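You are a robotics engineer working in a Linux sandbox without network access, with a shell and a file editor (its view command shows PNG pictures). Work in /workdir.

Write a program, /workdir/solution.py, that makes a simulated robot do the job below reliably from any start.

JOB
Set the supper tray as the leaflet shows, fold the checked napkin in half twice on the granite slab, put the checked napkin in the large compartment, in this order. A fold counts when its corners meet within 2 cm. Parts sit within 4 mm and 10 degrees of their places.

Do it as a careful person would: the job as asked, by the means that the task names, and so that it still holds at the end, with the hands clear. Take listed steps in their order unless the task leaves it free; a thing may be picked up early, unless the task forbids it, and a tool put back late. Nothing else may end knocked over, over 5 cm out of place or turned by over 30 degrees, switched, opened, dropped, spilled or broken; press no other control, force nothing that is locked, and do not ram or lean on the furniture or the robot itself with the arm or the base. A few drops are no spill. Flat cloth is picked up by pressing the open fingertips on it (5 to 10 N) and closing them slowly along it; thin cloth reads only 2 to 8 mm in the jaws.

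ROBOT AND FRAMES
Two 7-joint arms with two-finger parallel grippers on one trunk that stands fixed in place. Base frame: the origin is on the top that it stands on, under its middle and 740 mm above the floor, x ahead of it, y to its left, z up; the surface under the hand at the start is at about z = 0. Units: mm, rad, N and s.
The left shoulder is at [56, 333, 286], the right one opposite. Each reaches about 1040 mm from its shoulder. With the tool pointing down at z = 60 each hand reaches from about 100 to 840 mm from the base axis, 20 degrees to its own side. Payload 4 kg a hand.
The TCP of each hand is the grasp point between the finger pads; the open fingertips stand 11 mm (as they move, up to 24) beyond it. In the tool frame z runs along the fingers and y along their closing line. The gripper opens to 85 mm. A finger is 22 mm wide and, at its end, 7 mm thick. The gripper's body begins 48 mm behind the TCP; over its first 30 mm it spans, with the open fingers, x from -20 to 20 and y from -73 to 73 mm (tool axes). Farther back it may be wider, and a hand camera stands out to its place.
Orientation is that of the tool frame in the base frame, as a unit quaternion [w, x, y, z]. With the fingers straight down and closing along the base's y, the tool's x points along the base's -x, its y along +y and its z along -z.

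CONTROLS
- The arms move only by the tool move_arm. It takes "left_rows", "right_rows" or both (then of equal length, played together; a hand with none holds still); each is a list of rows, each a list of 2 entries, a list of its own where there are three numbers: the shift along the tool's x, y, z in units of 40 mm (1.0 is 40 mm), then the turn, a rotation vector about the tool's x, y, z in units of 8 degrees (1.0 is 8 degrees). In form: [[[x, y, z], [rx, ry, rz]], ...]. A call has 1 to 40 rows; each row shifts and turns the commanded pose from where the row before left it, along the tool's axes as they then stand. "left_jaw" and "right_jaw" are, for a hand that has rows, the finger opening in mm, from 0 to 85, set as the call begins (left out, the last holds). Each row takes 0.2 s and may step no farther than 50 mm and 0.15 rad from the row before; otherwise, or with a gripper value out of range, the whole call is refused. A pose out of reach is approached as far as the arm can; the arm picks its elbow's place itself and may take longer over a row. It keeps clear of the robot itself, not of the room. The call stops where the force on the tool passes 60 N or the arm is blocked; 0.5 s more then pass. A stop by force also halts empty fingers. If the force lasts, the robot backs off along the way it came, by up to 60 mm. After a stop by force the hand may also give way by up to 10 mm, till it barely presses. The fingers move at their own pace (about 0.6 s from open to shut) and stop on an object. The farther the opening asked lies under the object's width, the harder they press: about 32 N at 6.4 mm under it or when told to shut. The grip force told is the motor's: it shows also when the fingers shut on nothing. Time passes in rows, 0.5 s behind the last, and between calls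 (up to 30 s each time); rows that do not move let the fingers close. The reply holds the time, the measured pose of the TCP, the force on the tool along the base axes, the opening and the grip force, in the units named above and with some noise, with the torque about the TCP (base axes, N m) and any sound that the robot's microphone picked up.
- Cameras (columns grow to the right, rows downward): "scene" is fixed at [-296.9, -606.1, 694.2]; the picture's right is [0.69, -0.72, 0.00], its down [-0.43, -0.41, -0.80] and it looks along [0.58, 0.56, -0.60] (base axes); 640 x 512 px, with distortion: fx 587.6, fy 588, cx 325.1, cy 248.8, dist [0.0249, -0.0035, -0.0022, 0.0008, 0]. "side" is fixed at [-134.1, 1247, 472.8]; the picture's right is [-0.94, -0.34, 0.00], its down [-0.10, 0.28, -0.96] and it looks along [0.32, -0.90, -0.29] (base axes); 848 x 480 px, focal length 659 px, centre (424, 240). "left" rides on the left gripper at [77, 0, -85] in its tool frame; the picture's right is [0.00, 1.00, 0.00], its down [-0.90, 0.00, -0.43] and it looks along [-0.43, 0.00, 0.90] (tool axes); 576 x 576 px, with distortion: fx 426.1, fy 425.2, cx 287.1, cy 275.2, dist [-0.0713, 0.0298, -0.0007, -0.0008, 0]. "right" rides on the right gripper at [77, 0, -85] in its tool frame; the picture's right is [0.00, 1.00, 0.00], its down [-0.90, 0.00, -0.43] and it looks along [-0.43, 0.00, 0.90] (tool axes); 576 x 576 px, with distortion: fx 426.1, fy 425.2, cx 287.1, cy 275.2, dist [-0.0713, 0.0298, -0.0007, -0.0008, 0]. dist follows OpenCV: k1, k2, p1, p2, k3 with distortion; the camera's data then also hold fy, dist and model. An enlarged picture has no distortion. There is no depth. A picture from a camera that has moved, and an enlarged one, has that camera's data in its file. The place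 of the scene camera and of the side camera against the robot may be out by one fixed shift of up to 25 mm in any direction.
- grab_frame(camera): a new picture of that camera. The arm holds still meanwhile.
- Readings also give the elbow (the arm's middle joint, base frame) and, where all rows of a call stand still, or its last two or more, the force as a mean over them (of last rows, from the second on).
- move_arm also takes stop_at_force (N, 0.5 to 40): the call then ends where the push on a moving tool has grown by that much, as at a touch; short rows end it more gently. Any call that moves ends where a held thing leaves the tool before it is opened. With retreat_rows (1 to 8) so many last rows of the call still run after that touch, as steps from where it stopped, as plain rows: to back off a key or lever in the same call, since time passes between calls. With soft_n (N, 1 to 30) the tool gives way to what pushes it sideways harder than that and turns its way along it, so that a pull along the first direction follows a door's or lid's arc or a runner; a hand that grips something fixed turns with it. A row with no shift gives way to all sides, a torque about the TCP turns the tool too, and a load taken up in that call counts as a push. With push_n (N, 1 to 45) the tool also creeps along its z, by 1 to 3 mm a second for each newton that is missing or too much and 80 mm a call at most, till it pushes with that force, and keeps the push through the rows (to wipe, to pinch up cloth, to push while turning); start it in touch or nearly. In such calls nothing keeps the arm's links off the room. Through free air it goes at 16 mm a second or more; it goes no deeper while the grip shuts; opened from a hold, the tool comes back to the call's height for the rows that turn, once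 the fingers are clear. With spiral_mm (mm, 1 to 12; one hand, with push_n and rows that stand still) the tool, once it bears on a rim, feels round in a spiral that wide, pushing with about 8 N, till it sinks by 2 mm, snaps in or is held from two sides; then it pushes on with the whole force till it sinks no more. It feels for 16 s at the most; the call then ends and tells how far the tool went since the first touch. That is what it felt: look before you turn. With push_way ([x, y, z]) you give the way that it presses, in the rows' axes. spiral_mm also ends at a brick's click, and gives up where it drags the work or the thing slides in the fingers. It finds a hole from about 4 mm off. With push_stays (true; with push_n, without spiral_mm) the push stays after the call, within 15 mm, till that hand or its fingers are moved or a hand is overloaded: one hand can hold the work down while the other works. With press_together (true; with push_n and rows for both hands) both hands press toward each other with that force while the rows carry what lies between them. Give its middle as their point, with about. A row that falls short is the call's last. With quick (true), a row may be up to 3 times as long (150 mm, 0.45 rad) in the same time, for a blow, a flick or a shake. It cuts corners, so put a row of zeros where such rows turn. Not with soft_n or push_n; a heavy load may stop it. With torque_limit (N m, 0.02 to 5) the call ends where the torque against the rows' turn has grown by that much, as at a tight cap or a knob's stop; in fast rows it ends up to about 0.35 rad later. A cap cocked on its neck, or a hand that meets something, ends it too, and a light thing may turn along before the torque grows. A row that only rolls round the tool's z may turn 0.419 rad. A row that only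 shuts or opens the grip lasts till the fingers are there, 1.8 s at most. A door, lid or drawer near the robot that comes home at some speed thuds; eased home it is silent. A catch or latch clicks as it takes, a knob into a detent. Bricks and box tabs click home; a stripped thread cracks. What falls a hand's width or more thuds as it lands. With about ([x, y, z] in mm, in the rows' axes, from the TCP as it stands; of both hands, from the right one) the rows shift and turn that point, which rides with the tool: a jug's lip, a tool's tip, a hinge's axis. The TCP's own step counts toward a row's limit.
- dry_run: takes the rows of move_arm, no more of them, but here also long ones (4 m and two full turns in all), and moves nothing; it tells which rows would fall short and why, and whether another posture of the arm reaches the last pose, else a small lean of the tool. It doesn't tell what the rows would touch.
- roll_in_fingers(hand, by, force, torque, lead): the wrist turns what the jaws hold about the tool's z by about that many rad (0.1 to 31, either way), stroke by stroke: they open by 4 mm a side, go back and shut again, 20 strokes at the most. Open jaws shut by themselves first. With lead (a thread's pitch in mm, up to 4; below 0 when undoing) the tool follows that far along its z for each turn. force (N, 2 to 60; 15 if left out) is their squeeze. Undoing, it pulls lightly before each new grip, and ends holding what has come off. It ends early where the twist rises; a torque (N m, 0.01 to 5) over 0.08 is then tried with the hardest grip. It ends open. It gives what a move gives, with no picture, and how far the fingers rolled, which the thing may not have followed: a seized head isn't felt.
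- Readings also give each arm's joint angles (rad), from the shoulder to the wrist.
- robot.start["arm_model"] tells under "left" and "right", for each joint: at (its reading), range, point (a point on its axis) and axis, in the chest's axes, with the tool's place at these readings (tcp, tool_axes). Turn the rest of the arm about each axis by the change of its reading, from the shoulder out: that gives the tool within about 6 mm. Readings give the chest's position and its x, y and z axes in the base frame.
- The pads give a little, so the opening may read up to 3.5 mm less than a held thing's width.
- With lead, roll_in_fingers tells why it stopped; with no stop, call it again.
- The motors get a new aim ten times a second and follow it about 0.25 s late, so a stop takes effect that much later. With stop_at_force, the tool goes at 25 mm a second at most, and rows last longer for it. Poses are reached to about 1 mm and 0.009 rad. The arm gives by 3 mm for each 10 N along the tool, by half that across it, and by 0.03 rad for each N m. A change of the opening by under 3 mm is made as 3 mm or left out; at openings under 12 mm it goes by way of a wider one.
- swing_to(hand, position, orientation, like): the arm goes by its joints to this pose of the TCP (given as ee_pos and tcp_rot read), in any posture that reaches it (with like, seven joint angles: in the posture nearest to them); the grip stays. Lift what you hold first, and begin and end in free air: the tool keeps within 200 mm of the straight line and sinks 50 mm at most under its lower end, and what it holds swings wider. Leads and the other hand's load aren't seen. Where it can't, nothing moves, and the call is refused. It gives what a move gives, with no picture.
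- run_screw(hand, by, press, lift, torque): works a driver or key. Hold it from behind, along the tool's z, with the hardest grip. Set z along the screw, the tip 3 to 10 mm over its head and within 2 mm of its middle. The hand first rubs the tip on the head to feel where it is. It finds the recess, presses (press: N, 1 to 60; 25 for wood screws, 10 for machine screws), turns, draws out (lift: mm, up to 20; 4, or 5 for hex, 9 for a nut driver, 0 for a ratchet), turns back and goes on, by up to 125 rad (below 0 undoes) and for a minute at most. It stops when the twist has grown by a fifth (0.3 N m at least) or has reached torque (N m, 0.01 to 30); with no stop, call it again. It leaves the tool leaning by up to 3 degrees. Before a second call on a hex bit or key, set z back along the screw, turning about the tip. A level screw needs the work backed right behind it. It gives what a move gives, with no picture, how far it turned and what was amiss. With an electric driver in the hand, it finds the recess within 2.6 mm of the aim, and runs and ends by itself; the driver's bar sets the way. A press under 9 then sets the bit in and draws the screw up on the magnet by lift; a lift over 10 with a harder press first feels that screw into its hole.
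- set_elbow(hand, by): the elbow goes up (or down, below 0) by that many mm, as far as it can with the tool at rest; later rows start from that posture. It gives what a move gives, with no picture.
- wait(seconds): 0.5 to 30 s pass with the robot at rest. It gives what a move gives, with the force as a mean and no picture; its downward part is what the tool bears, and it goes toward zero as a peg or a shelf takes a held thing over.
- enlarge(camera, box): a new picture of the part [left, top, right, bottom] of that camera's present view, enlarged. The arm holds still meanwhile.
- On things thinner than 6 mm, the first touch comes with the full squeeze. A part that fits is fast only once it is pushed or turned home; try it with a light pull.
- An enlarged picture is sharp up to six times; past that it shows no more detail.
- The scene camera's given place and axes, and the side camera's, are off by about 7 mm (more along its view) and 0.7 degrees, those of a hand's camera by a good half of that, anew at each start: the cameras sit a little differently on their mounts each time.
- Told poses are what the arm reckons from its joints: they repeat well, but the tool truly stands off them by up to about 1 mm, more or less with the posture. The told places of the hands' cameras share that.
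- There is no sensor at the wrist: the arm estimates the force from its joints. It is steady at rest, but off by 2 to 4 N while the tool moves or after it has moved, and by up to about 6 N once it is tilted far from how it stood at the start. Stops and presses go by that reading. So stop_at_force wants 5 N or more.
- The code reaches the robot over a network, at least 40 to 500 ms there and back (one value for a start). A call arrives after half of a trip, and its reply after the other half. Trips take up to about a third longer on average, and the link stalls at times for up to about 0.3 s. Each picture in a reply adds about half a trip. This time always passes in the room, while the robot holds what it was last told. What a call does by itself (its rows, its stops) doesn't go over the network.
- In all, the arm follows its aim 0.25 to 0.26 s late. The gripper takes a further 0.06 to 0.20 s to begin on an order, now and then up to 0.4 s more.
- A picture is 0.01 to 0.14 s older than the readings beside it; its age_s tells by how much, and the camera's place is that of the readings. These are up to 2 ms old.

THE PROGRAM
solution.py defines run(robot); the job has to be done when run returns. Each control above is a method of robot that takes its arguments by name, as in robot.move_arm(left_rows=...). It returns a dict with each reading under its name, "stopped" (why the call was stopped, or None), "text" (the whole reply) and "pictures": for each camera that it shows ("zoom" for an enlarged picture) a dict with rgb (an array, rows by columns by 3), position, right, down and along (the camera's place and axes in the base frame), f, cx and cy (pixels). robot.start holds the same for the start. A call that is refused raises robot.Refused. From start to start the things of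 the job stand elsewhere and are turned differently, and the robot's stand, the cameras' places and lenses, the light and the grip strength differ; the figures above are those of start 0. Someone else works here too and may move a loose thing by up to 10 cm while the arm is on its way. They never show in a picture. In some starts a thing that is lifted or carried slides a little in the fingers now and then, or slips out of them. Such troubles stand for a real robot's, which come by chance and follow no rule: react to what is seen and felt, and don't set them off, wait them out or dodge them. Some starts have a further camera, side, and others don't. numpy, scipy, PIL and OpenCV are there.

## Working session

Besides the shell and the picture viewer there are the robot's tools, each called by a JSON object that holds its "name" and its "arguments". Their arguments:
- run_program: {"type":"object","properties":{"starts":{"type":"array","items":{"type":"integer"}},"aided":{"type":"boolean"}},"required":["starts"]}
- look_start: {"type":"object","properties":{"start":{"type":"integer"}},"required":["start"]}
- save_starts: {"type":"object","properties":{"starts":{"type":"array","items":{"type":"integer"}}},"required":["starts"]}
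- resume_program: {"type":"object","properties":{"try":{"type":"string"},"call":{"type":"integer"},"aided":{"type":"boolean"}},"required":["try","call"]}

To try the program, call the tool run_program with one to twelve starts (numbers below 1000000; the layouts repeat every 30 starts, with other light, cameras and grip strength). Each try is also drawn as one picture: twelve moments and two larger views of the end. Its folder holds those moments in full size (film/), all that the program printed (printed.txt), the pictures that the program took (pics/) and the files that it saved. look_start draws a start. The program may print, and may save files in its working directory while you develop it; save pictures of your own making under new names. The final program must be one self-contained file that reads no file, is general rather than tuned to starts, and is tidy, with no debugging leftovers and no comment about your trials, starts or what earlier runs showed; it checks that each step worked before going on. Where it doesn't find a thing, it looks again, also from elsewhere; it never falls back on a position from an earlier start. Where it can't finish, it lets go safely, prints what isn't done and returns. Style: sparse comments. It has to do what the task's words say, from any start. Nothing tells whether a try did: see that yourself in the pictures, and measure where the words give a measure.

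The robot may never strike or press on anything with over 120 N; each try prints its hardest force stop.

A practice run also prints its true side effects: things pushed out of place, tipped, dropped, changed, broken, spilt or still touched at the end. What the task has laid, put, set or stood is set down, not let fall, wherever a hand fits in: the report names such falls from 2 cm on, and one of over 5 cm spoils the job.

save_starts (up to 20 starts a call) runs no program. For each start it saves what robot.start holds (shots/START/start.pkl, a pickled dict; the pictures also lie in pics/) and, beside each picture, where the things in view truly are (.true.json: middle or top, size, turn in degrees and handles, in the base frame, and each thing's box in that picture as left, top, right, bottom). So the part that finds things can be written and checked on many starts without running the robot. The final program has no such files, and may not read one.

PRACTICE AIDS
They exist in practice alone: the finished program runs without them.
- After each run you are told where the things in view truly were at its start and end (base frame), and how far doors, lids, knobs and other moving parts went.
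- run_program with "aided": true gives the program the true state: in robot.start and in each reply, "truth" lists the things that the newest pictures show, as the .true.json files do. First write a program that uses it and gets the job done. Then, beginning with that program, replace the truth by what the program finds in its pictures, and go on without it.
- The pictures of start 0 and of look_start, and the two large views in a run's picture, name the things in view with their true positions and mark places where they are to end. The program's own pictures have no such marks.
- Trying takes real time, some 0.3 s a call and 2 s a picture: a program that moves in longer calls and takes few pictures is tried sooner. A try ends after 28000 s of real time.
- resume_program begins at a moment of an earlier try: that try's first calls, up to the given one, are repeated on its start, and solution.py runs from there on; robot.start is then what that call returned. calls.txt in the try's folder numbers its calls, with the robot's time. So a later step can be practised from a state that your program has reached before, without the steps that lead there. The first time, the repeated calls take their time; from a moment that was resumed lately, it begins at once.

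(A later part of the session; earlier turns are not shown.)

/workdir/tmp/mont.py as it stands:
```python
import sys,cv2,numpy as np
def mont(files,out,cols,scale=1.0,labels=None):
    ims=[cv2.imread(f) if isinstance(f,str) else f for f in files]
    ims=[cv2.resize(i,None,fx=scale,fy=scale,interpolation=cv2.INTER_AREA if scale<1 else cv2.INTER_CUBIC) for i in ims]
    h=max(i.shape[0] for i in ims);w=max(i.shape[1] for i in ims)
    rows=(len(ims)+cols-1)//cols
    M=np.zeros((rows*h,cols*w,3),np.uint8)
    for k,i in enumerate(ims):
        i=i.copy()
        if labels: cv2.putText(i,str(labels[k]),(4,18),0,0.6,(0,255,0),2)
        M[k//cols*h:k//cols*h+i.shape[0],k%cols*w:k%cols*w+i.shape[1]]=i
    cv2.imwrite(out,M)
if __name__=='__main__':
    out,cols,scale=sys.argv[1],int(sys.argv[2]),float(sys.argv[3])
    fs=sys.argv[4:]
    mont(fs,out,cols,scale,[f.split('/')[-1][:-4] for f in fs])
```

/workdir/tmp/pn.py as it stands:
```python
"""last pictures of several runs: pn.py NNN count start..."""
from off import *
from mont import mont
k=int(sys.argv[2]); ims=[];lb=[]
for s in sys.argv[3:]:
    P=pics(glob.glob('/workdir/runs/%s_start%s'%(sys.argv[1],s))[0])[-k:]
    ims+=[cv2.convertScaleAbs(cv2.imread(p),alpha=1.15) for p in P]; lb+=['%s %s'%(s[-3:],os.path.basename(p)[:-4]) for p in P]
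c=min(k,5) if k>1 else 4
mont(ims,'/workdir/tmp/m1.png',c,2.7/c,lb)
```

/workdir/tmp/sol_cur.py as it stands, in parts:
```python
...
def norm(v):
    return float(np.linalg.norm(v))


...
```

{"name": "run_program", "arguments": {"starts": [101100,101101,101102,101103,101104,101105,101106,101107,101108,101109,101110,101111]}}

```text
start 101100: the program ran to its end; ended at 593 s after 229 calls; force stops 0; side effects: none; picture: runs/076_start101100/film.png
truly, at the start (base frame, mm): soup cup middle [277.0, 378.0, 34.0], turned -109.0 degrees; soup cup cover middle [344.0, 318.0, 17.0], turned -93.0 degrees; salt pot middle [447.0, 454.0, 27.0], turned 125.0 degrees; pepper pot middle [530.0, 531.0, 27.0], turned -140.0 degrees; relish dish middle [460.0, 334.0, 16.0], turned -91.0 degrees; beech soup spoon middle [193.0, 418.0, 7.0], turned -59.0 degrees; checked napkin middle [371.0, -241.0, 8.0], its own corners [[209.0, -69.0, 9.0], [202.0, -392.0, 9.0], [525.0, -406.0, 9.0], [532.0, -82.0, 9.0]], 100% lying open; granite slab top [371.0, -240.0, 8.0], turned -91.0 degrees; large compartment top [301.0, 161.0, 6.0], turned -91.0 degrees; leaflet middle [646.0, 176.0, 133.0], turned -91.0 degrees; empanada middle [422.0, 624.0, 23.0], turned -88.0 degrees; supper tray middle [357.0, 130.0, 9.0], turned -91.0 degrees; empanada middle [340.0, 626.0, 23.0], turned -97.0 degrees; walnut board middle [340.0, 626.0, 6.0], turned -91.0 degrees; empanada middle [258.0, 627.0, 23.0], turned -86.0 degrees
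truly, at the end (base frame, mm): soup cup middle [464.0, 216.0, 40.0], turned -140.0 degrees; soup cup cover middle [463.0, 216.0, 84.0], turned -96.0 degrees; salt pot middle [442.0, 72.0, 33.0], turned 29.0 degrees; pepper pot middle [483.0, 23.0, 33.0], turned 151.0 degrees; relish dish middle [462.0, 133.0, 22.0], turned -120.0 degrees; beech soup spoon middle [295.0, 24.0, 13.0], turned -91.0 degrees; checked napkin middle [299.0, 165.0, 10.0], its own corners [[378.0, 86.0, 9.0], [372.0, 87.0, 8.0], [371.0, 83.0, 8.0], [370.0, 89.0, 7.0]], 27% lying open; granite slab top [371.0, -240.0, 8.0], turned -91.0 degrees; large compartment top [301.0, 161.0, 6.0], turned -91.0 degrees
truly, parts that move: white pizza box inner wall turns from 90 (shut) to 0 (open) degrees: 0 at the start, 0 to 0 on the way, 0 at the end; white pizza box wall top turns from 90 (shut) to 0 (open) degrees: -0 at the start, -0 to -0 on the way, -0 at the end; white pizza box right front ear turns from 90 (shut) to 0 (open) degrees: -0 at the start, -0 to -0 on the way, -0 at the end; white pizza box front wall turns from 90 (shut) to 0 (open) degrees: -0 at the start, -0 to -0 on the way, -0 at the end; white pizza box left front ear turns from 90 (shut) to 0 (open) degrees: -0 at the start, -0 to -0 on the way, -0 at the end
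The tray is set and the folded napkin lies in it.

start 101101: the program ran to its end; ended at 528 s after 237 calls; force stops 0; side effects: none; picture: runs/076_start101101/film.png
truly, at the start (base frame, mm): soup cup middle [119.0, -215.0, 34.0], turned -61.0 degrees; soup cup cover middle [304.0, -238.0, 17.0], turned -103.0 degrees; salt pot middle [503.0, -54.0, 27.0], turned 155.0 degrees; pepper pot middle [505.0, -152.0, 27.0], turned -71.0 degrees; relish dish middle [434.0, -202.0, 16.0], turned -82.0 degrees; beech soup spoon middle [233.0, -122.0, 7.0], turned -121.0 degrees; checked napkin middle [371.0, -806.0, 8.0], its own corners [[209.0, -634.0, 9.0], [202.0, -958.0, 9.0], [525.0, -972.0, 9.0], [532.0, -648.0, 9.0]], 100% lying open; granite slab top [371.0, -806.0, 8.0], turned -91.0 degrees; large compartment top [301.0, -404.0, 6.0], turned -91.0 degrees; empanada middle [422.0, 59.0, 23.0], turned -88.0 degrees; empanada middle [340.0, 60.0, 23.0], turned -97.0 degrees; walnut board middle [340.0, 60.0, 6.0], turned -91.0 degrees; empanada middle [258.0, 61.0, 23.0], turned -86.0 degrees; supper tray middle [357.0, -435.0, 9.0], turned -91.0 degrees; white pizza box inner wall middle [352.0, 198.0, 2.0], turned to 0.0 degrees (shut 90.0, open 0.0); white pizza box wall top middle [352.0, 225.0, 2.0], turned to -0.0 degrees (shut 90.0, open 0.0)
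truly, at the end (base frame, mm): soup cup middle [463.0, -348.0, 40.0], turned -150.0 degrees; soup cup cover middle [463.0, -348.0, 84.0], turned -131.0 degrees; salt pot middle [442.0, -494.0, 33.0], turned 149.0 degrees; pepper pot middle [483.0, -542.0, 33.0], turned -91.0 degrees; relish dish middle [462.0, -431.0, 22.0], turned -69.0 degrees; beech soup spoon middle [295.0, -541.0, 13.0], turned -91.0 degrees; checked napkin middle [306.0, -407.0, 11.0], its own corners [[227.0, -486.0, 8.0], [239.0, -482.0, 9.0], [229.0, -481.0, 9.0], [234.0, -480.0, 7.0]], 28% lying open; granite slab top [371.0, -806.0, 8.0], turned -91.0 degrees; large compartment top [301.0, -404.0, 6.0], turned -91.0 degrees
truly, parts that move: white pizza box inner wall turns from 90 (shut) to 0 (open) degrees: 0 at the start, 0 to 0 on the way, 0 at the end; white pizza box wall top turns from 90 (shut) to 0 (open) degrees: -0 at the start, -0 to -0 on the way, -0 at the end; white pizza box front wall turns from 90 (shut) to 0 (open) degrees: -0 at the start, -0 to -0 on the way, -0 at the end; white pizza box right front ear turns from 90 (shut) to 0 (open) degrees: -0 at the start, -0 to -0 on the way, -0 at the end
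The tray is set and the folded napkin lies in it.

start 101102: the program ran to its end; ended at 527 s after 229 calls; force stops 0; side effects: none; picture: runs/076_start101102/film.png
truly, at the start (base frame, mm): soup cup middle [270.0, 428.0, 34.0], turned -118.0 degrees; soup cup cover middle [388.0, 401.0, 17.0], turned -88.0 degrees; salt pot middle [488.0, 572.0, 27.0], turned 119.0 degrees; pepper pot middle [584.0, 579.0, 27.0], turned -162.0 degrees; relish dish middle [500.0, 486.0, 16.0], turned -52.0 degrees; beech soup spoon middle [170.0, 454.0, 7.0], turned -52.0 degrees; checked napkin middle [371.0, -170.0, 8.0], its own corners [[209.0, 2.0, 9.0], [202.0, -322.0, 9.0], [525.0, -335.0, 9.0], [532.0, -12.0, 9.0]], 100% lying open; granite slab top [371.0, -169.0, 8.0], turned -91.0 degrees; large compartment top [301.0, 232.0, 6.0], turned -91.0 degrees; supper tray middle [357.0, 201.0, 9.0], turned -91.0 degrees; empanada middle [422.0, 695.0, 23.0], turned -88.0 degrees; leaflet middle [646.0, 247.0, 133.0], turned -91.0 degrees; empanada middle [340.0, 696.0, 23.0], turned -97.0 degrees; walnut board middle [340.0, 696.0, 6.0], turned -91.0 degrees; empanada middle [258.0, 698.0, 23.0], turned -86.0 degrees
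truly, at the end (base frame, mm): soup cup middle [461.0, 290.0, 40.0], turned -147.0 degrees; soup cup cover middle [461.0, 290.0, 84.0], turned -121.0 degrees; salt pot middle [440.0, 143.0, 33.0], turned 29.0 degrees; pepper pot middle [481.0, 95.0, 33.0], turned 149.0 degrees; relish dish middle [459.0, 205.0, 22.0], turned -112.0 degrees; beech soup spoon middle [291.0, 96.0, 13.0], turned -91.0 degrees; checked napkin middle [298.0, 239.0, 9.0], its own corners [[370.0, 158.0, 9.0], [366.0, 160.0, 8.0], [367.0, 155.0, 7.0], [372.0, 162.0, 7.0]], 27% lying open; granite slab top [371.0, -169.0, 8.0], turned -91.0 degrees; large compartment top [298.0, 233.0, 6.0], turned -91.0 degrees; empanada middle [258.0, 698.0, 23.0], turned -86.0 degrees
The tray is set and the folded napkin lies in it.

start 101103: the program ran to its end; ended at 443 s after 198 calls; force stops 0; side effects: none; picture: runs/076_start101103/film.png
truly, at the start (base frame, mm): soup cup middle [98.0, -72.0, 34.0], turned -141.0 degrees; soup cup cover middle [260.0, -11.0, 17.0], turned -125.0 degrees; salt pot middle [429.0, 120.0, 27.0], turned 133.0 degrees; pepper pot middle [475.0, 150.0, 27.0], turned -144.0 degrees; relish dish middle [401.0, -43.0, 16.0], turned -117.0 degrees; beech soup spoon middle [228.0, 78.0, 7.0], turned -80.0 degrees; checked napkin middle [371.0, -594.0, 8.0], its own corners [[209.0, -422.0, 9.0], [202.0, -746.0, 9.0], [525.0, -759.0, 9.0], [532.0, -436.0, 9.0]], 100% lying open; granite slab top [371.0, -593.0, 8.0], turned -91.0 degrees; large compartment top [301.0, -192.0, 6.0], turned -91.0 degrees; leaflet middle [646.0, -178.0, 133.0], turned -91.0 degrees; supper tray middle [357.0, -223.0, 9.0], turned -91.0 degrees
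truly, at the end (base frame, mm): soup cup middle [465.0, -137.0, 40.0], turned 166.0 degrees; soup cup cover middle [466.0, -137.0, 84.0], turned -155.0 degrees; salt pot middle [440.0, -282.0, 33.0], turned 148.0 degrees; pepper pot middle [482.0, -331.0, 33.0], turned 148.0 degrees; relish dish middle [461.0, -220.0, 22.0], turned -150.0 degrees; beech soup spoon middle [292.0, -327.0, 13.0], turned -91.0 degrees; checked napkin middle [299.0, -196.0, 10.0], its own corners [[223.0, -278.0, 9.0], [236.0, -277.0, 8.0], [230.0, -275.0, 9.0], [233.0, -275.0, 7.0]], 27% lying open; granite slab top [371.0, -593.0, 8.0], turned -91.0 degrees; large compartment top [301.0, -191.0, 6.0], turned -92.0 degrees
truly, parts that move: white pizza box inner wall turns from 90 (shut) to 0 (open) degrees: 0 at the start, 0 to 0 on the way, 0 at the end; white pizza box wall top turns from 90 (shut) to 0 (open) degrees: -0 at the start, -0 to -0 on the way, -0 at the end; white pizza box right front ear turns from 90 (shut) to 0 (open) degrees: -0 at the start, -0 to -0 on the way, -0 at the end
The tray is set and the folded napkin lies in it.

start 101104: the program ran to its end; ended at 548 s after 252 calls; force stops 0; side effects: none; picture: runs/076_start101104/film.png
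truly, at the start (base frame, mm): soup cup middle [143.0, 6.0, 34.0], turned -72.0 degrees; soup cup cover middle [373.0, -22.0, 17.0], turned -105.0 degrees; salt pot middle [442.0, 121.0, 27.0], turned -176.0 degrees; pepper pot middle [480.0, 65.0, 27.0], turned 71.0 degrees; relish dish middle [505.0, 169.0, 16.0], turned 58.0 degrees; beech soup spoon middle [283.0, 100.0, 7.0], turned -77.0 degrees; checked napkin middle [371.0, -594.0, 8.0], its own corners [[209.0, -422.0, 9.0], [202.0, -746.0, 9.0], [525.0, -759.0, 9.0], [532.0, -436.0, 9.0]], 100% lying open; granite slab top [371.0, -593.0, 8.0], turned -91.0 degrees; large compartment top [301.0, -192.0, 6.0], turned -91.0 degrees; leaflet middle [646.0, -178.0, 133.0], turned -91.0 degrees; supper tray middle [357.0, -223.0, 9.0], turned -91.0 degrees
truly, at the end (base frame, mm): soup cup middle [462.0, -138.0, 40.0], turned -129.0 degrees; soup cup cover middle [462.0, -137.0, 84.0], turned -134.0 degrees; salt pot middle [441.0, -283.0, 33.0], turned 150.0 degrees; pepper pot middle [483.0, -330.0, 33.0], turned 29.0 degrees; relish dish middle [461.0, -220.0, 22.0], turned 89.0 degrees; beech soup spoon middle [294.0, -330.0, 13.0], turned -91.0 degrees; checked napkin middle [303.0, -194.0, 11.0], its own corners [[228.0, -276.0, 7.0], [228.0, -274.0, 8.0], [225.0, -268.0, 8.0], [244.0, -271.0, 7.0]], 28% lying open; granite slab top [371.0, -593.0, 8.0], turned -91.0 degrees; large compartment top [301.0, -193.0, 6.0], turned -91.0 degrees
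truly, parts that move: white pizza box inner wall turns from 90 (shut) to 0 (open) degrees: 0 at the start, 0 to 0 on the way, 0 at the end; white pizza box right front ear turns from 90 (shut) to 0 (open) degrees: -0 at the start, -0 to -0 on the way, -0 at the end; white pizza box wall top turns from 90 (shut) to 0 (open) degrees: -0 at the start, -0 to -0 on the way, -0 at the end; white pizza box front wall turns from 90 (shut) to 0 (open) degrees: -0 at the start, -0 to -0 on the way, -0 at the end
The tray is set and the folded napkin lies in it.

start 101105: the program ran to its end; ended at 509 s after 205 calls; force stops 0; side effects: none; picture: runs/076_start101105/film.png
truly, at the start (base frame, mm): soup cup middle [110.0, -59.0, 34.0], turned 23.0 degrees; soup cup cover middle [252.0, 16.0, 17.0], turned -70.0 degrees; salt pot middle [445.0, 111.0, 27.0], turned 111.0 degrees; pepper pot middle [484.0, 57.0, 27.0], turned -123.0 degrees; relish dish middle [511.0, 169.0, 16.0], turned 139.0 degrees; beech soup spoon middle [249.0, 84.0, 7.0], turned -122.0 degrees; checked napkin middle [371.0, -594.0, 8.0], its own corners [[209.0, -422.0, 9.0], [202.0, -746.0, 9.0], [525.0, -759.0, 9.0], [532.0, -436.0, 9.0]], 100% lying open; granite slab top [371.0, -593.0, 8.0], turned -91.0 degrees; large compartment top [301.0, -192.0, 6.0], turned -91.0 degrees; supper tray middle [357.0, -223.0, 9.0], turned -91.0 degrees; leaflet middle [646.0, -178.0, 133.0], turned -91.0 degrees; empanada middle [422.0, 271.0, 23.0], turned -88.0 degrees; empanada middle [340.0, 272.0, 23.0], turned -97.0 degrees; walnut board middle [340.0, 272.0, 6.0], turned -91.0 degrees; empanada middle [258.0, 273.0, 23.0], turned -86.0 degrees
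truly, at the end (base frame, mm): soup cup middle [464.0, -136.0, 40.0], turned -34.0 degrees; soup cup cover middle [463.0, -136.0, 84.0], turned -104.0 degrees; salt pot middle [441.0, -283.0, 33.0], turned 27.0 degrees; pepper pot middle [483.0, -330.0, 33.0], turned 149.0 degrees; relish dish middle [462.0, -221.0, 22.0], turned 139.0 degrees; beech soup spoon middle [294.0, -329.0, 13.0], turned -91.0 degrees; checked napkin middle [304.0, -196.0, 10.0], its own corners [[224.0, -276.0, 8.0], [231.0, -269.0, 9.0], [226.0, -269.0, 9.0], [230.0, -270.0, 7.0]], 28% lying open; granite slab top [371.0, -593.0, 8.0], turned -91.0 degrees; large compartment top [301.0, -192.0, 6.0], turned -91.0 degrees
truly, parts that move: white pizza box inner wall turns from 90 (shut) to 0 (open) degrees: 0 at the start, 0 to 0 on the way, 0 at the end; white pizza box right front ear turns from 90 (shut) to 0 (open) degrees: -0 at the start, -0 to -0 on the way, -0 at the end; white pizza box wall top turns from 90 (shut) to 0 (open) degrees: -0 at the start, -0 to -0 on the way, -0 at the end
The tray is set and the folded napkin lies in it.

start 101106: the program ran to its end; ended at 558 s after 239 calls; force stops 0; side effects: none; picture: runs/076_start101106/film.png
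truly, at the start (base frame, mm): soup cup middle [106.0, -219.0, 34.0], turned -32.0 degrees; soup cup cover middle [248.0, -190.0, 17.0], turned -114.0 degrees; salt pot middle [501.0, -48.0, 27.0], turned 130.0 degrees; pepper pot middle [455.0, -117.0, 27.0], turned -36.0 degrees; relish dish middle [396.0, -270.0, 16.0], turned -95.0 degrees; beech soup spoon middle [216.0, -116.0, 7.0], turned -87.0 degrees; checked napkin middle [371.0, -806.0, 8.0], its own corners [[209.0, -634.0, 9.0], [202.0, -958.0, 9.0], [525.0, -972.0, 9.0], [532.0, -648.0, 9.0]], 100% lying open; granite slab top [371.0, -806.0, 8.0], turned -91.0 degrees; large compartment top [301.0, -404.0, 6.0], turned -91.0 degrees; supper tray middle [357.0, -435.0, 9.0], turned -91.0 degrees; empanada middle [422.0, 59.0, 23.0], turned -88.0 degrees; leaflet middle [646.0, -390.0, 133.0], turned -91.0 degrees; empanada middle [340.0, 60.0, 23.0], turned -97.0 degrees; walnut board middle [340.0, 60.0, 6.0], turned -91.0 degrees; empanada middle [258.0, 61.0, 23.0], turned -86.0 degrees; white pizza box inner wall middle [352.0, 198.0, 2.0], turned to 0.0 degrees (shut 90.0, open 0.0)
truly, at the end (base frame, mm): soup cup middle [465.0, -349.0, 40.0], turned -172.0 degrees; soup cup cover middle [464.0, -348.0, 84.0], turned -143.0 degrees; salt pot middle [443.0, -494.0, 33.0], turned 30.0 degrees; pepper pot middle [484.0, -542.0, 33.0], turned -91.0 degrees; relish dish middle [461.0, -432.0, 22.0], turned 83.0 degrees; beech soup spoon middle [296.0, -541.0, 13.0], turned -91.0 degrees; checked napkin middle [305.0, -402.0, 10.0], its own corners [[226.0, -481.0, 7.0], [230.0, -485.0, 7.0], [226.0, -474.0, 9.0], [243.0, -479.0, 7.0]], 28% lying open; granite slab top [371.0, -806.0, 8.0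], turned -91.0 degrees; large compartment top [301.0, -404.0, 6.0], turned -91.0 degrees
truly, parts that move: white pizza box inner wall turns from 90 (shut) to 0 (open) degrees: 0 at the start, 0 to 0 on the way, 0 at the end; white pizza box right front ear turns from 90 (shut) to 0 (open) degrees: -0 at the start, -0 to -0 on the way, -0 at the end; white pizza box left front ear turns from 90 (shut) to 0 (open) degrees: -0 at the start, -0 to -0 on the way, -0 at the end; white pizza box wall top turns from 90 (shut) to 0 (open) degrees: -0 at the start, -0 to -0 on the way, -0 at the end
The tray is set and the folded napkin lies in it.

start 101107: the program ran to its end; ended at 565 s after 241 calls; force stops 0; side effects: none; picture: runs/076_start101107/film.png
truly, at the start (base frame, mm): soup cup middle [195.0, 393.0, 34.0], turned -91.0 degrees; soup cup cover middle [359.0, 448.0, 17.0], turned -61.0 degrees; salt pot middle [471.0, 526.0, 27.0], turned -104.0 degrees; pepper pot middle [545.0, 609.0, 27.0], turned -119.0 degrees; relish dish middle [511.0, 457.0, 16.0], turned -95.0 degrees; beech soup spoon middle [264.0, 553.0, 7.0], turned -97.0 degrees; checked napkin middle [407.0, -135.0, 8.0], its own corners [[244.0, 37.0, 9.0], [237.0, -286.0, 9.0], [560.0, -300.0, 9.0], [567.0, 24.0, 9.0]], 100% lying open; granite slab top [406.0, -134.0, 8.0], turned -91.0 degrees; large compartment top [336.0, 267.0, 6.0], turned -91.0 degrees; empanada middle [457.0, 730.0, 23.0], turned -88.0 degrees; empanada middle [375.0, 732.0, 23.0], turned -97.0 degrees; walnut board middle [375.0, 732.0, 6.0], turned -91.0 degrees; empanada middle [293.0, 733.0, 23.0], turned -86.0 degrees; white pizza box inner wall middle [387.0, 870.0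, 2.0], turned to 0.0 degrees (shut 90.0, open 0.0); supper tray middle [392.0, 236.0, 9.0], turned -91.0 degrees; white pizza box wall top middle [388.0, 897.0, 2.0], turned to -0.0 degrees (shut 90.0, open 0.0)
truly, at the end (base frame, mm): soup cup middle [498.0, 322.0, 40.0], turned -116.0 degrees; soup cup cover middle [497.0, 323.0, 84.0], turned -92.0 degrees; salt pot middle [475.0, 175.0, 33.0], turned -91.0 degrees; pepper pot middle [518.0, 128.0, 33.0], turned 148.0 degrees; relish dish middle [497.0, 238.0, 22.0], turned -122.0 degrees; beech soup spoon middle [329.0, 130.0, 13.0], turned -91.0 degrees; checked napkin middle [334.0, 272.0, 10.0], its own corners [[413.0, 191.0, 9.0], [406.0, 192.0, 9.0], [409.0, 192.0, 8.0], [405.0, 197.0, 7.0]], 27% lying open; granite slab top [406.0, -134.0, 8.0], turned -91.0 degrees; large compartment top [335.0, 266.0, 6.0], turned -91.0 degrees
truly, parts that move: white pizza box inner wall turns from 90 (shut) to 0 (open) degrees: 0 at the start, 0 to 0 on the way, 0 at the end; white pizza box wall top turns from 90 (shut) to 0 (open) degrees: -0 at the start, -0 to -0 on the way, -0 at the end; white pizza box right front ear turns from 90 (shut) to 0 (open) degrees: -0 at the start, -0 to -0 on the way, -0 at the end; white pizza box left front ear turns from 90 (shut) to 0 (open) degrees: -0 at the start, -0 to -0 on the way, -0 at the end
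The tray is set and the folded napkin lies in it.

start 101108: the program ran to its end; ended at 547 s after 223 calls; force stops 0; side effects: none; picture: runs/076_start101108/film.png
truly, at the start (base frame, mm): soup cup middle [174.0, 412.0, 34.0], turned -91.0 degrees; soup cup cover middle [348.0, 394.0, 17.0], turned -99.0 degrees; salt pot middle [452.0, 499.0, 27.0], turned -144.0 degrees; pepper pot middle [536.0, 554.0, 27.0], turned -92.0 degrees; relish dish middle [460.0, 404.0, 16.0], turned -91.0 degrees; beech soup spoon middle [333.0, 525.0, 7.0], turned -67.0 degrees; checked napkin middle [371.0, -170.0, 8.0], its own corners [[209.0, 2.0, 9.0], [202.0, -322.0, 9.0], [525.0, -335.0, 9.0], [532.0, -12.0, 9.0]], 100% lying open; granite slab top [371.0, -169.0, 8.0], turned -91.0 degrees; large compartment top [301.0, 232.0, 6.0], turned -91.0 degrees; leaflet middle [646.0, 247.0, 133.0], turned -91.0 degrees; empanada middle [422.0, 695.0, 23.0], turned -88.0 degrees; supper tray middle [357.0, 201.0, 9.0], turned -91.0 degrees; empanada middle [340.0, 696.0, 23.0], turned -97.0 degrees; walnut board middle [340.0, 696.0, 6.0], turned -91.0 degrees; empanada middle [258.0, 698.0, 23.0], turned -86.0 degrees
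truly, at the end (base frame, mm): soup cup middle [462.0, 288.0, 40.0], turned -148.0 degrees; soup cup cover middle [462.0, 289.0, 84.0], turned -123.0 degrees; salt pot middle [442.0, 141.0, 33.0], turned 150.0 degrees; pepper pot middle [483.0, 95.0, 33.0], turned -91.0 degrees; relish dish middle [463.0, 205.0, 22.0], turned -113.0 degrees; beech soup spoon middle [295.0, 95.0, 13.0], turned -91.0 degrees; checked napkin middle [301.0, 237.0, 10.0], its own corners [[377.0, 155.0, 9.0], [372.0, 158.0, 8.0], [374.0, 154.0, 7.0], [377.0, 162.0, 7.0]], 27% lying open; granite slab top [371.0, -169.0, 8.0], turned -91.0 degrees; large compartment top [301.0, 232.0, 6.0], turned -91.0 degrees; empanada middle [258.0, 698.0, 23.0], turned -86.0 degrees
truly, parts that move: white pizza box front wall turns from 90 (shut) to 0 (open) degrees: -0 at the start, -0 to -0 on the way, -0 at the end; white pizza box inner wall turns from 90 (shut) to 0 (open) degrees: 0 at the start, 0 to 0 on the way, 0 at the end; white pizza box right front ear turns from 90 (shut) to 0 (open) degrees: -0 at the start, -0 to -0 on the way, -0 at the end; white pizza box wall top turns from 90 (shut) to 0 (open) degrees: -0 at the start, -0 to -0 on the way, -0 at the end; white pizza box left front ear turns from 90 (shut) to 0 (open) degrees: -0 at the start, -0 to -0 on the way, -0 at the end; white pizza box left side turns from 90 (shut) to 0 (open) degrees: 0 at the start, 0 to 0 on the way, 0 at the end
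The tray is set and the folded napkin lies in it.

start 101109: the program ran to its end; ended at 491 s after 221 calls; force stops 0; side effects: none; picture: runs/076_start101109/film.png
truly, at the start (base frame, mm): soup cup middle [107.0, -208.0, 34.0], turned 19.0 degrees; soup cup cover middle [346.0, -248.0, 17.0], turned -91.0 degrees; salt pot middle [568.0, -109.0, 27.0], turned 78.0 degrees; pepper pot middle [482.0, -127.0, 27.0], turned -70.0 degrees; relish dish middle [422.0, -176.0, 16.0], turned -74.0 degrees; beech soup spoon middle [200.0, -110.0, 7.0], turned 21.0 degrees; checked napkin middle [371.0, -806.0, 8.0], its own corners [[209.0, -634.0, 9.0], [202.0, -958.0, 9.0], [525.0, -972.0, 9.0], [532.0, -648.0, 9.0]], 100% lying open; granite slab top [371.0, -806.0, 8.0], turned -91.0 degrees; large compartment top [301.0, -404.0, 6.0], turned -91.0 degrees; empanada middle [422.0, 59.0, 23.0], turned -88.0 degrees; empanada middle [340.0, 60.0, 23.0], turned -97.0 degrees; leaflet middle [650.0, -391.0, 133.0], turned -91.0 degrees; walnut board middle [340.0, 60.0, 6.0], turned -91.0 degrees; supper tray middle [357.0, -435.0, 9.0], turned -91.0 degrees; empanada middle [258.0, 61.0, 23.0], turned -86.0 degrees; white pizza box inner wall middle [352.0, 198.0, 2.0], turned to 0.0 degrees (shut 90.0, open 0.0)
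truly, at the end (base frame, mm): soup cup middle [461.0, -350.0, 40.0], turned -35.0 degrees; soup cup cover middle [460.0, -349.0, 84.0], turned -118.0 degrees; salt pot middle [439.0, -496.0, 33.0], turned 31.0 degrees; pepper pot middle [480.0, -545.0, 33.0], turned -90.0 degrees; relish dish middle [460.0, -434.0, 22.0], turned -72.0 degrees; beech soup spoon middle [290.0, -543.0, 13.0], turned -91.0 degrees; checked napkin middle [302.0, -409.0, 10.0], its own corners [[224.0, -492.0, 8.0], [230.0, -488.0, 9.0], [227.0, -484.0, 9.0], [231.0, -483.0, 7.0]], 27% lying open; granite slab top [371.0, -806.0, 8.0], turned -91.0 degrees; large compartment top [299.0, -406.0, 6.0], turned -91.0 degrees
truly, parts that move: white pizza box inner wall turns from 90 (shut) to 0 (open) degrees: 0 at the start, 0 to 0 on the way, 0 at the end; white pizza box wall top turns from 90 (shut) to 0 (open) degrees: -0 at the start, -0 to -0 on the way, -0 at the end; white pizza box front wall turns from 90 (shut) to 0 (open) degrees: -0 at the start, -0 to -0 on the way, -0 at the end; white pizza box right front ear turns from 90 (shut) to 0 (open) degrees: -0 at the start, -0 to -0 on the way, -0 at the end; white pizza box left front ear turns from 90 (shut) to 0 (open) degrees: -0 at the start, -0 to -0 on the way, -0 at the end
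The tray is set and the folded napkin lies in it.

start 101110: the program ran to its end; ended at 608 s after 229 calls; force stops 0; side effects: none; picture: runs/076_start101110/film.png
truly, at the start (base frame, mm): soup cup middle [258.0, 459.0, 34.0], turned -129.0 degrees; soup cup cover middle [184.0, 398.0, 17.0], turned -63.0 degrees; salt pot middle [528.0, 585.0, 27.0], turned 156.0 degrees; pepper pot middle [509.0, 483.0, 27.0], turned 81.0 degrees; relish dish middle [392.0, 382.0, 16.0], turned -75.0 degrees; beech soup spoon middle [277.0, 522.0, 7.0], turned -83.0 degrees; checked napkin middle [371.0, -170.0, 8.0], its own corners [[209.0, 2.0, 9.0], [202.0, -322.0, 9.0], [525.0, -335.0, 9.0], [532.0, -12.0, 9.0]], 100% lying open; granite slab top [371.0, -169.0, 8.0], turned -91.0 degrees; large compartment top [301.0, 232.0, 6.0], turned -91.0 degrees; leaflet middle [646.0, 247.0, 133.0], turned -91.0 degrees; empanada middle [422.0, 695.0, 23.0], turned -88.0 degrees; empanada middle [340.0, 696.0, 23.0], turned -97.0 degrees; supper tray middle [357.0, 201.0, 9.0], turned -91.0 degrees; walnut board middle [340.0, 696.0, 6.0], turned -91.0 degrees; empanada middle [258.0, 698.0, 23.0], turned -86.0 degrees
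truly, at the end (base frame, mm): soup cup middle [460.0, 285.0, 40.0], turned -161.0 degrees; soup cup cover middle [461.0, 285.0, 84.0], turned -93.0 degrees; salt pot middle [440.0, 140.0, 33.0], turned 150.0 degrees; pepper pot middle [481.0, 91.0, 33.0], turned 28.0 degrees; relish dish middle [459.0, 201.0, 22.0], turned -104.0 degrees; beech soup spoon middle [294.0, 93.0, 13.0], turned -90.0 degrees; checked napkin middle [294.0, 236.0, 10.0], its own corners [[368.0, 155.0, 9.0], [367.0, 162.0, 8.0], [369.0, 154.0, 7.0], [370.0, 162.0, 7.0]], 28% lying open; granite slab top [371.0, -169.0, 8.0], turned -91.0 degrees; large compartment top [299.0, 230.0, 6.0], turned -91.0 degrees; empanada middle [258.0, 698.0, 23.0], turned -86.0 degrees
truly, parts that move: white pizza box inner wall turns from 90 (shut) to 0 (open) degrees: 0 at the start, 0 to 0 on the way, 0 at the end; white pizza box wall top turns from 90 (shut) to 0 (open) degrees: -0 at the start, -0 to -0 on the way, -0 at the end; white pizza box right front ear turns from 90 (shut) to 0 (open) degrees: -0 at the start, -0 to -0 on the way, -0 at the end; white pizza box front wall turns from 90 (shut) to 0 (open) degrees: -0 at the start, -0 to -0 on the way, -0 at the end
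The tray is set and the folded napkin lies in it.

start 101111: the program ran to its end; ended at 618 s after 263 calls; force stops 0; side effects: none; picture: runs/076_start101111/film.png
truly, at the start (base frame, mm): soup cup middle [253.0, 339.0, 34.0], turned -119.0 degrees; soup cup cover middle [339.0, 319.0, 17.0], turned -109.0 degrees; salt pot middle [505.0, 434.0, 27.0], turned -8.0 degrees; pepper pot middle [489.0, 507.0, 27.0], turned -145.0 degrees; relish dish middle [418.0, 375.0, 16.0], turned -66.0 degrees; beech soup spoon middle [153.0, 444.0, 7.0], turned -118.0 degrees; checked napkin middle [371.0, -241.0, 8.0], its own corners [[209.0, -69.0, 9.0], [202.0, -392.0, 9.0], [525.0, -406.0, 9.0], [532.0, -82.0, 9.0]], 100% lying open; granite slab top [371.0, -240.0, 8.0], turned -91.0 degrees; large compartment top [301.0, 161.0, 6.0], turned -91.0 degrees; empanada middle [422.0, 624.0, 23.0], turned -88.0 degrees; empanada middle [340.0, 626.0, 23.0], turned -97.0 degrees; walnut board middle [340.0, 626.0, 6.0], turned -91.0 degrees; leaflet middle [646.0, 176.0, 133.0], turned -91.0 degrees; supper tray middle [357.0, 130.0, 9.0], turned -91.0 degrees; empanada middle [258.0, 627.0, 23.0], turned -86.0 degrees; white pizza box right front ear middle [468.0, 815.0, 2.0], turned to -0.0 degrees (shut 90.0, open 0.0)
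truly, at the end (base frame, mm): soup cup middle [462.0, 216.0, 40.0], turned -147.0 degrees; soup cup cover middle [461.0, 216.0, 84.0], turned -110.0 degrees; salt pot middle [442.0, 72.0, 33.0], turned -88.0 degrees; pepper pot middle [483.0, 24.0, 33.0], turned 150.0 degrees; relish dish middle [461.0, 134.0, 22.0], turned -93.0 degrees; beech soup spoon middle [293.0, 24.0, 13.0], turned -91.0 degrees; checked napkin middle [305.0, 165.0, 10.0], its own corners [[381.0, 87.0, 12.0], [377.0, 83.0, 8.0], [379.0, 85.0, 7.0], [372.0, 88.0, 7.0]], 27% lying open; granite slab top [371.0, -240.0, 8.0], turned -91.0 degrees; large compartment top [300.0, 161.0, 6.0], turned -91.0 degrees
truly, parts that move: white pizza box right front ear turns from 90 (shut) to 0 (open) degrees: -0 at the start, -0 to -0 on the way, -0 at the end; white pizza box inner wall turns from 90 (shut) to 0 (open) degrees: 0 at the start, 0 to 0 on the way, 0 at the end; white pizza box wall top turns from 90 (shut) to 0 (open) degrees: -0 at the start, -0 to -0 on the way, -0 at the end; white pizza box left front ear turns from 90 (shut) to 0 (open) degrees: -0 at the start, -0 to -0 on the way, -0 at the end; white pizza box front wall turns from 90 (shut) to 0 (open) degrees: -0 at the start, -0 to -0 on the way, -0 at the end
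The tray is set and the folded napkin lies in it.
```

```bash
cd /workdir/tmp && cat > ev76.py <<'E'
import numpy as np, itertools
D={
101100:dict(c=[[378,86,9],[372,87,8],[371,83,8],[370,89,7]],box=(301,161),cup=(464,216),cov=(463,216),salt=(442,72,29),pep=(483,23,151),dish=(462,133),spoon=(295,24,-91)),
101101:dict(c=[[227,-486,8],[239,-482,9],[229,-481,9],[234,-480,7]],box=(301,-404),cup=(463,-348),cov=(463,-348),salt=(442,-494,149),pep=(483,-542,-91),dish=(462,-431),spoon=(295,-541,-91)),
101102:dict(c=[[370,158,9],[366,160,8],[367,155,7],[372,162,7]],box=(298,233),cup=(461,290),cov=(461,290),salt=(440,143,29),pep=(481,95,149),dish=(459,205),spoon=(291,96,-91)),
101103:dict(c=[[223,-278,9],[236,-277,8],[230,-275,9],[233,-275,7]],box=(301,-191),cup=(465,-137),cov=(466,-137),salt=(440,-282,148),pep=(482,-331,148),dish=(461,-220),spoon=(292,-327,-91)),
101104:dict(c=[[228,-276,7],[228,-274,8],[225,-268,8],[244,-271,7]],box=(301,-193),cup=(462,-138),cov=(462,-137),salt=(441,-283,150),pep=(483,-330,29),dish=(461,-220),spoon=(294,-330,-91)),
101105:dict(c=[[224,-276,8],[231,-269,9],[226,-269,9],[230,-270,7]],box=(301,-192),cup=(464,-136),cov=(463,-136),salt=(441,-283,27),pep=(483,-330,149),dish=(462,-221),spoon=(294,-329,-91)),
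101106:dict(c=[[226,-481,7],[230,-485,7],[226,-474,9],[243,-479,7]],box=(301,-404),cup=(465,-349),cov=(464,-348),salt=(443,-494,30),pep=(484,-542,-91),dish=(461,-432),spoon=(296,-541,-91)),
101107:dict(c=[[413,191,9],[406,192,9],[409,192,8],[405,197,7]],box=(335,266),cup=(498,322),cov=(497,323),salt=(475,175,-91),pep=(518,128,148),dish=(497,238),spoon=(329,130,-91)),
101108:dict(c=[[377,155,9],[372,158,8],[374,154,7],[377,162,7]],box=(301,232),cup=(462,288),cov=(462,289),salt=(442,141,150),pep=(483,95,-91),dish=(463,205),spoon=(295,95,-91)),
101109:dict(c=[[224,-492,8],[230,-488,9],[227,-484,9],[231,-483,7]],box=(299,-406),cup=(461,-350),cov=(460,-349),salt=(439,-496,31),pep=(480,-545,-90),dish=(460,-434),spoon=(290,-543,-91)),
101110:dict(c=[[368,155,9],[367,162,8],[369,154,7],[370,162,7]],box=(299,230),cup=(460,285),cov=(461,285),salt=(440,140,150),pep=(481,91,28),dish=(459,201),spoon=(294,93,-90)),
101111:dict(c=[[381,87,12],[377,83,8],[379,85,7],[372,88,7]],box=(300,161),cup=(462,216),cov=(461,216),salt=(442,72,-88),pep=(483,24,150),dish=(461,134),spoon=(293,24,-91)),
}
W=dict(cup=(106,86),cov=(106,86),dish=(105,3),salt=(85,-59),pep=(126,-107),spoon=(-63,-106))
for s,d in D.items():
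    c=np.array(d['c'],float); sp=max(np.linalg.norm(a-b) for a,b in itertools.combinations(c,2))
    t=np.array(d['box'])+(56,-31)
    print(s,'spread %.1f'%sp,{k:round(float(np.linalg.norm(np.array(d[k][:2])-t-W[k])),1) for k in W}, [(d[k][2]+91+60)%120-60 for k in('salt','pep')], d['spoon'][2]+91)
E
python ev76.py; python pn.py 076 1 101100 101101 101102 101103 101104 101105 101106 101107 101108 101109 101110 101111
```

```text
101100 spread 8.8 {'cup': 1.0, 'cov': 0.0, 'dish': 0.0, 'salt': 1.0, 'pep': 0.0, 'spoon': 1.0} [0, 2] 0
101101 spread 12.7 {'cup': 1.0, 'cov': 1.0, 'dish': 1.0, 'salt': 0.0, 'pep': 0.0, 'spoon': 1.0} [0, 0] 0
101102 spread 8.6 {'cup': 2.2, 'cov': 2.2, 'dish': 0.0, 'salt': 1.0, 'pep': 1.0, 'spoon': 0.0} [0, 0] 0
101103 spread 13.1 {'cup': 2.2, 'cov': 3.2, 'dish': 1.4, 'salt': 2.2, 'pep': 2.2, 'spoon': 2.2} [-1, -1] 0
101104 spread 19.3 {'cup': 1.0, 'cov': 1.4, 'dish': 1.4, 'salt': 1.0, 'pep': 1.0, 'spoon': 0.0} [1, 0] 0
101105 spread 9.9 {'cup': 1.4, 'cov': 1.0, 'dish': 1.0, 'salt': 1.4, 'pep': 0.0, 'spoon': 0.0} [-2, 0] 0
101106 spread 17.8 {'cup': 2.0, 'cov': 1.4, 'dish': 1.0, 'salt': 1.0, 'pep': 1.0, 'spoon': 2.0} [1, 0] 0
101107 spread 10.2 {'cup': 1.4, 'cov': 2.0, 'dish': 1.0, 'salt': 1.4, 'pep': 1.0, 'spoon': 1.4} [0, -1] 0
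101108 spread 8.5 {'cup': 1.4, 'cov': 2.2, 'dish': 1.4, 'salt': 1.0, 'pep': 1.0, 'spoon': 1.0} [1, 0] 0
101109 spread 11.4 {'cup': 1.0, 'cov': 2.2, 'dish': 0.0, 'salt': 1.0, 'pep': 1.4, 'spoon': 2.0} [2, 1] 0
101110 spread 8.3 {'cup': 1.0, 'cov': 0.0, 'dish': 1.4, 'salt': 0.0, 'pep': 1.0, 'spoon': 2.0} [1, -1] 1
101111 spread 10.3 {'cup': 0.0, 'cov': 1.0, 'dish': 1.0, 'salt': 1.4, 'pep': 1.4, 'spoon': 0.0} [3, 1] 0
```

View /workdir/tmp/m1.png

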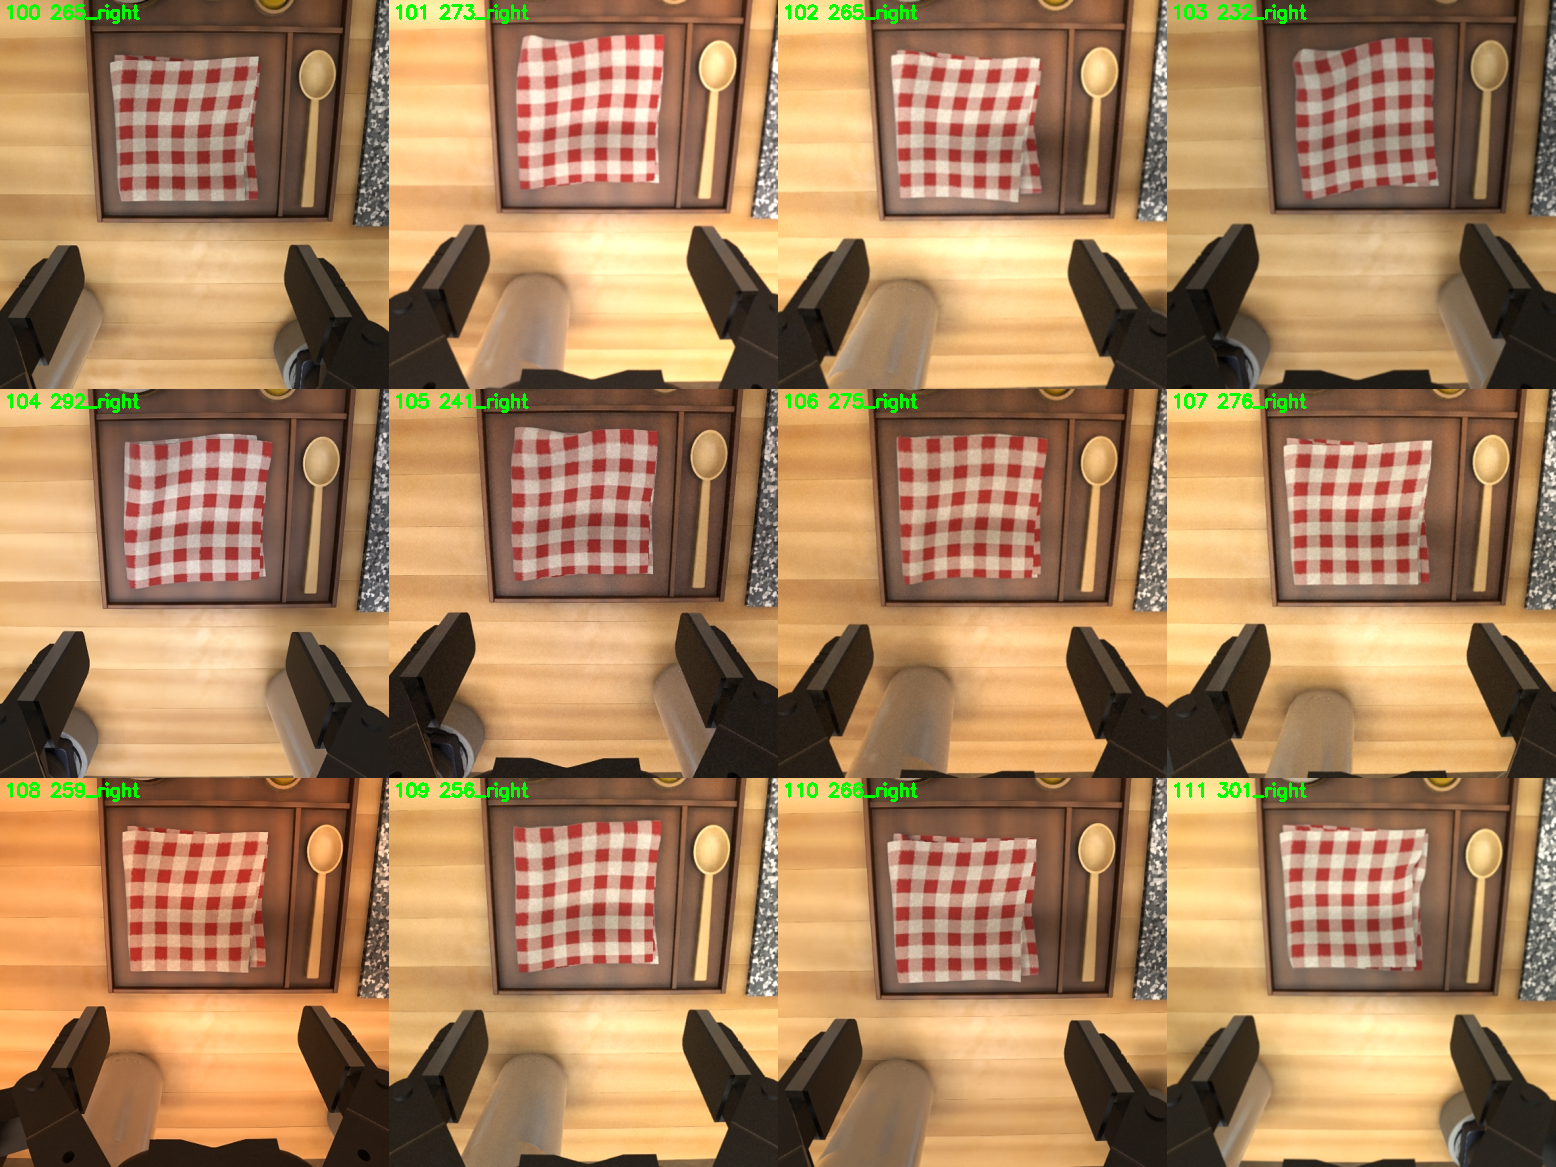

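```bash
cd /workdir/tmp && cat pn.py; ls ../runs/076_start101102/pics | tail -14; cat ../runs/076_start101102/pics/265_right.json; ls ../runs/076_start101102; sed -n 1,80p ../dev/b_view.py
```

```text
"""last pictures of several runs: pn.py NNN count start..."""
from off import *
from mont import mont
k=int(sys.argv[2]); ims=[];lb=[]
for s in sys.argv[3:]:
    P=pics(glob.glob('/workdir/runs/%s_start%s'%(sys.argv[1],s))[0])[-k:]
    ims+=[cv2.convertScaleAbs(cv2.imread(p),alpha=1.15) for p in P]; lb+=['%s %s'%(s[-3:],os.path.basename(p)[:-4]) for p in P]
c=min(k,5) if k>1 else 4
mont(ims,'/workdir/tmp/m1.png',c,2.7/c,lb)
221_right.json
221_right.png
223_right.json
223_right.png
233_right.json
233_right.png
235_right.json
235_right.png
245_right.json
245_right.png
253_right.json
253_right.png
265_right.json
265_right.png
{"position": [299.9, 235.5, 339.5], "right": [-0.0295, -0.9996, 0.0019], "down": [-0.9772, 0.0292, 0.21], "along": [-0.21, 0.0043, -0.9777], "f": 426.1, "cx": 287.1, "cy": 275.2, "fy": 425.2, "dist": [-0.0713, 0.0298, -0.0007, -0.0008, 0], "model": "radial", "age_s": 0.026}calls.txt
film
film.png
pics
printed.txt
solution.py


class View:
    """A picture from a hand's camera, with the camera's place and lens."""

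    def __init__(self, picture, hand):
        self.hand = hand
        self.rgb = np.ascontiguousarray(picture["rgb"], np.uint8)
        axes = np.array([picture["right"], picture["down"], picture["along"]], float)
        self.told = np.array(picture["position"], float), Rotation.from_matrix(axes.T).as_matrix()
        self.focal = np.array([picture["f"], picture.get("fy", picture["f"])], float)
        self.centre = np.array([picture["cx"], picture["cy"]], float) - 0.5
        self.dist = np.array(picture.get("dist", np.zeros(5)), float)
        self.seat(hand.mount)
        self.free = np.ones(self.rgb.shape[:2], np.uint8)
        for box in hand_boxes(hand.gap)[:7]:
            corners = (np.array(list(product(*box))) - CAMERA) @ CAMERA_AXES
            self.hide(corners @ self.told[1].T + self.told[0], 9)
        self.free = cv2.erode(self.free, disc(1), borderValue=0)

    def hide(self, points, margin=4):
        """Leaves out what a convex body covers."""
        if ((points - self.position) @ self.axes[:, 2]).min() > 5:
            hull = cv2.convexHull(self.project(points).astype(np.int32))
            cv2.fillConvexPoly(self.free, hull, 0)
            cv2.polylines(self.free, [hull], True, 0, 2 * margin)

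    def seat(self, mount):
        """Corrects the told place by a shift and a turn (degrees) in the camera's axes."""
        self.position = self.told[0] + self.told[1] @ mount[:3]
        self.axes = self.told[1] @ Rotation.from_rotvec(np.radians(mount[3:])).as_matrix()

    def project(self, points):
        local = (np.asarray(points, float) - self.position) @ self.axes
        xy = local[..., :2] / np.maximum(local[..., 2:], 1.0)
        x, y = xy[..., 0], xy[..., 1]
        r2 = np.minimum(x * x + y * y, 1.6)
        k1, k2, p1, p2, k3 = self.dist
        radial = 1 + r2 * (k1 + r2 * (k2 + r2 * k3))
        bent = np.stack([x * radial + 2 * p1 * x * y + p2 * (r2 + 2 * x * x),
                         y * radial + 2 * p2 * x * y + p1 * (r2 + 2 * y * y)], axis=-1)
        return np.clip(bent * self.focal + self.centre, -9999, 9999)

    def rays(self, pixels):
        flat = ((np.asarray(pixels, float) - self.centre) / self.focal).reshape(-1, 1, 2)
        xy = cv2.undistortPoints(flat, np.eye(3), self.dist).reshape(np.shape(pixels))
        return np.concatenate([xy, np.ones_like(xy[..., :1])], axis=-1) @ self.axes.T

    def locate(self, pixels, z):
        """Where the pixels' rays meet the level z."""
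        rays = self.rays(pixels)
        return self.position + rays * ((z - self.position[2]) / np.minimum(rays[..., 2:], -1e-3))

    def sample(self, points, image=None):
        image = self.rgb if image is None else image
        pixels = self.project(points).astype(np.float32)
        return cv2.remap(image, pixels[..., 0], pixels[..., 1], cv2.INTER_LINEAR)

    def colours(self, blur=0.6):
        return cv2.GaussianBlur(self.rgb.astype(np.float32), (0, 0), blur) + 1

    def balanced(self, blur=0.6):
        """The colours as shares of the table's."""
        return self.colours(blur) / self.hand.wood

    def across(self, points, normals, axis=UP):
        """The pixels of edges that lie square to `axis`, and their normals in the picture."""
        pixels = self.project(points)
        tangents = self.project(points + np.cross(axis, normals)) - pixels
        across = tangents[:, ::-1] * [1, -1] / np.maximum(np.linalg.norm(tangents, axis=1), 1e-6)[:, None]
        return pixels, across * np.sign(np.sum((self.project(points + normals) - pixels) * across, axis=1))[:, None]


def hues(rgb):
    """Red against green and green against blue."""
    return np.log(rgb[..., 0] / rgb[..., 1]), np.log(rgb[..., 1] / rgb[..., 2])


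def wood_colour(views):
    """The commonest warm colour, which is the table's."""
```

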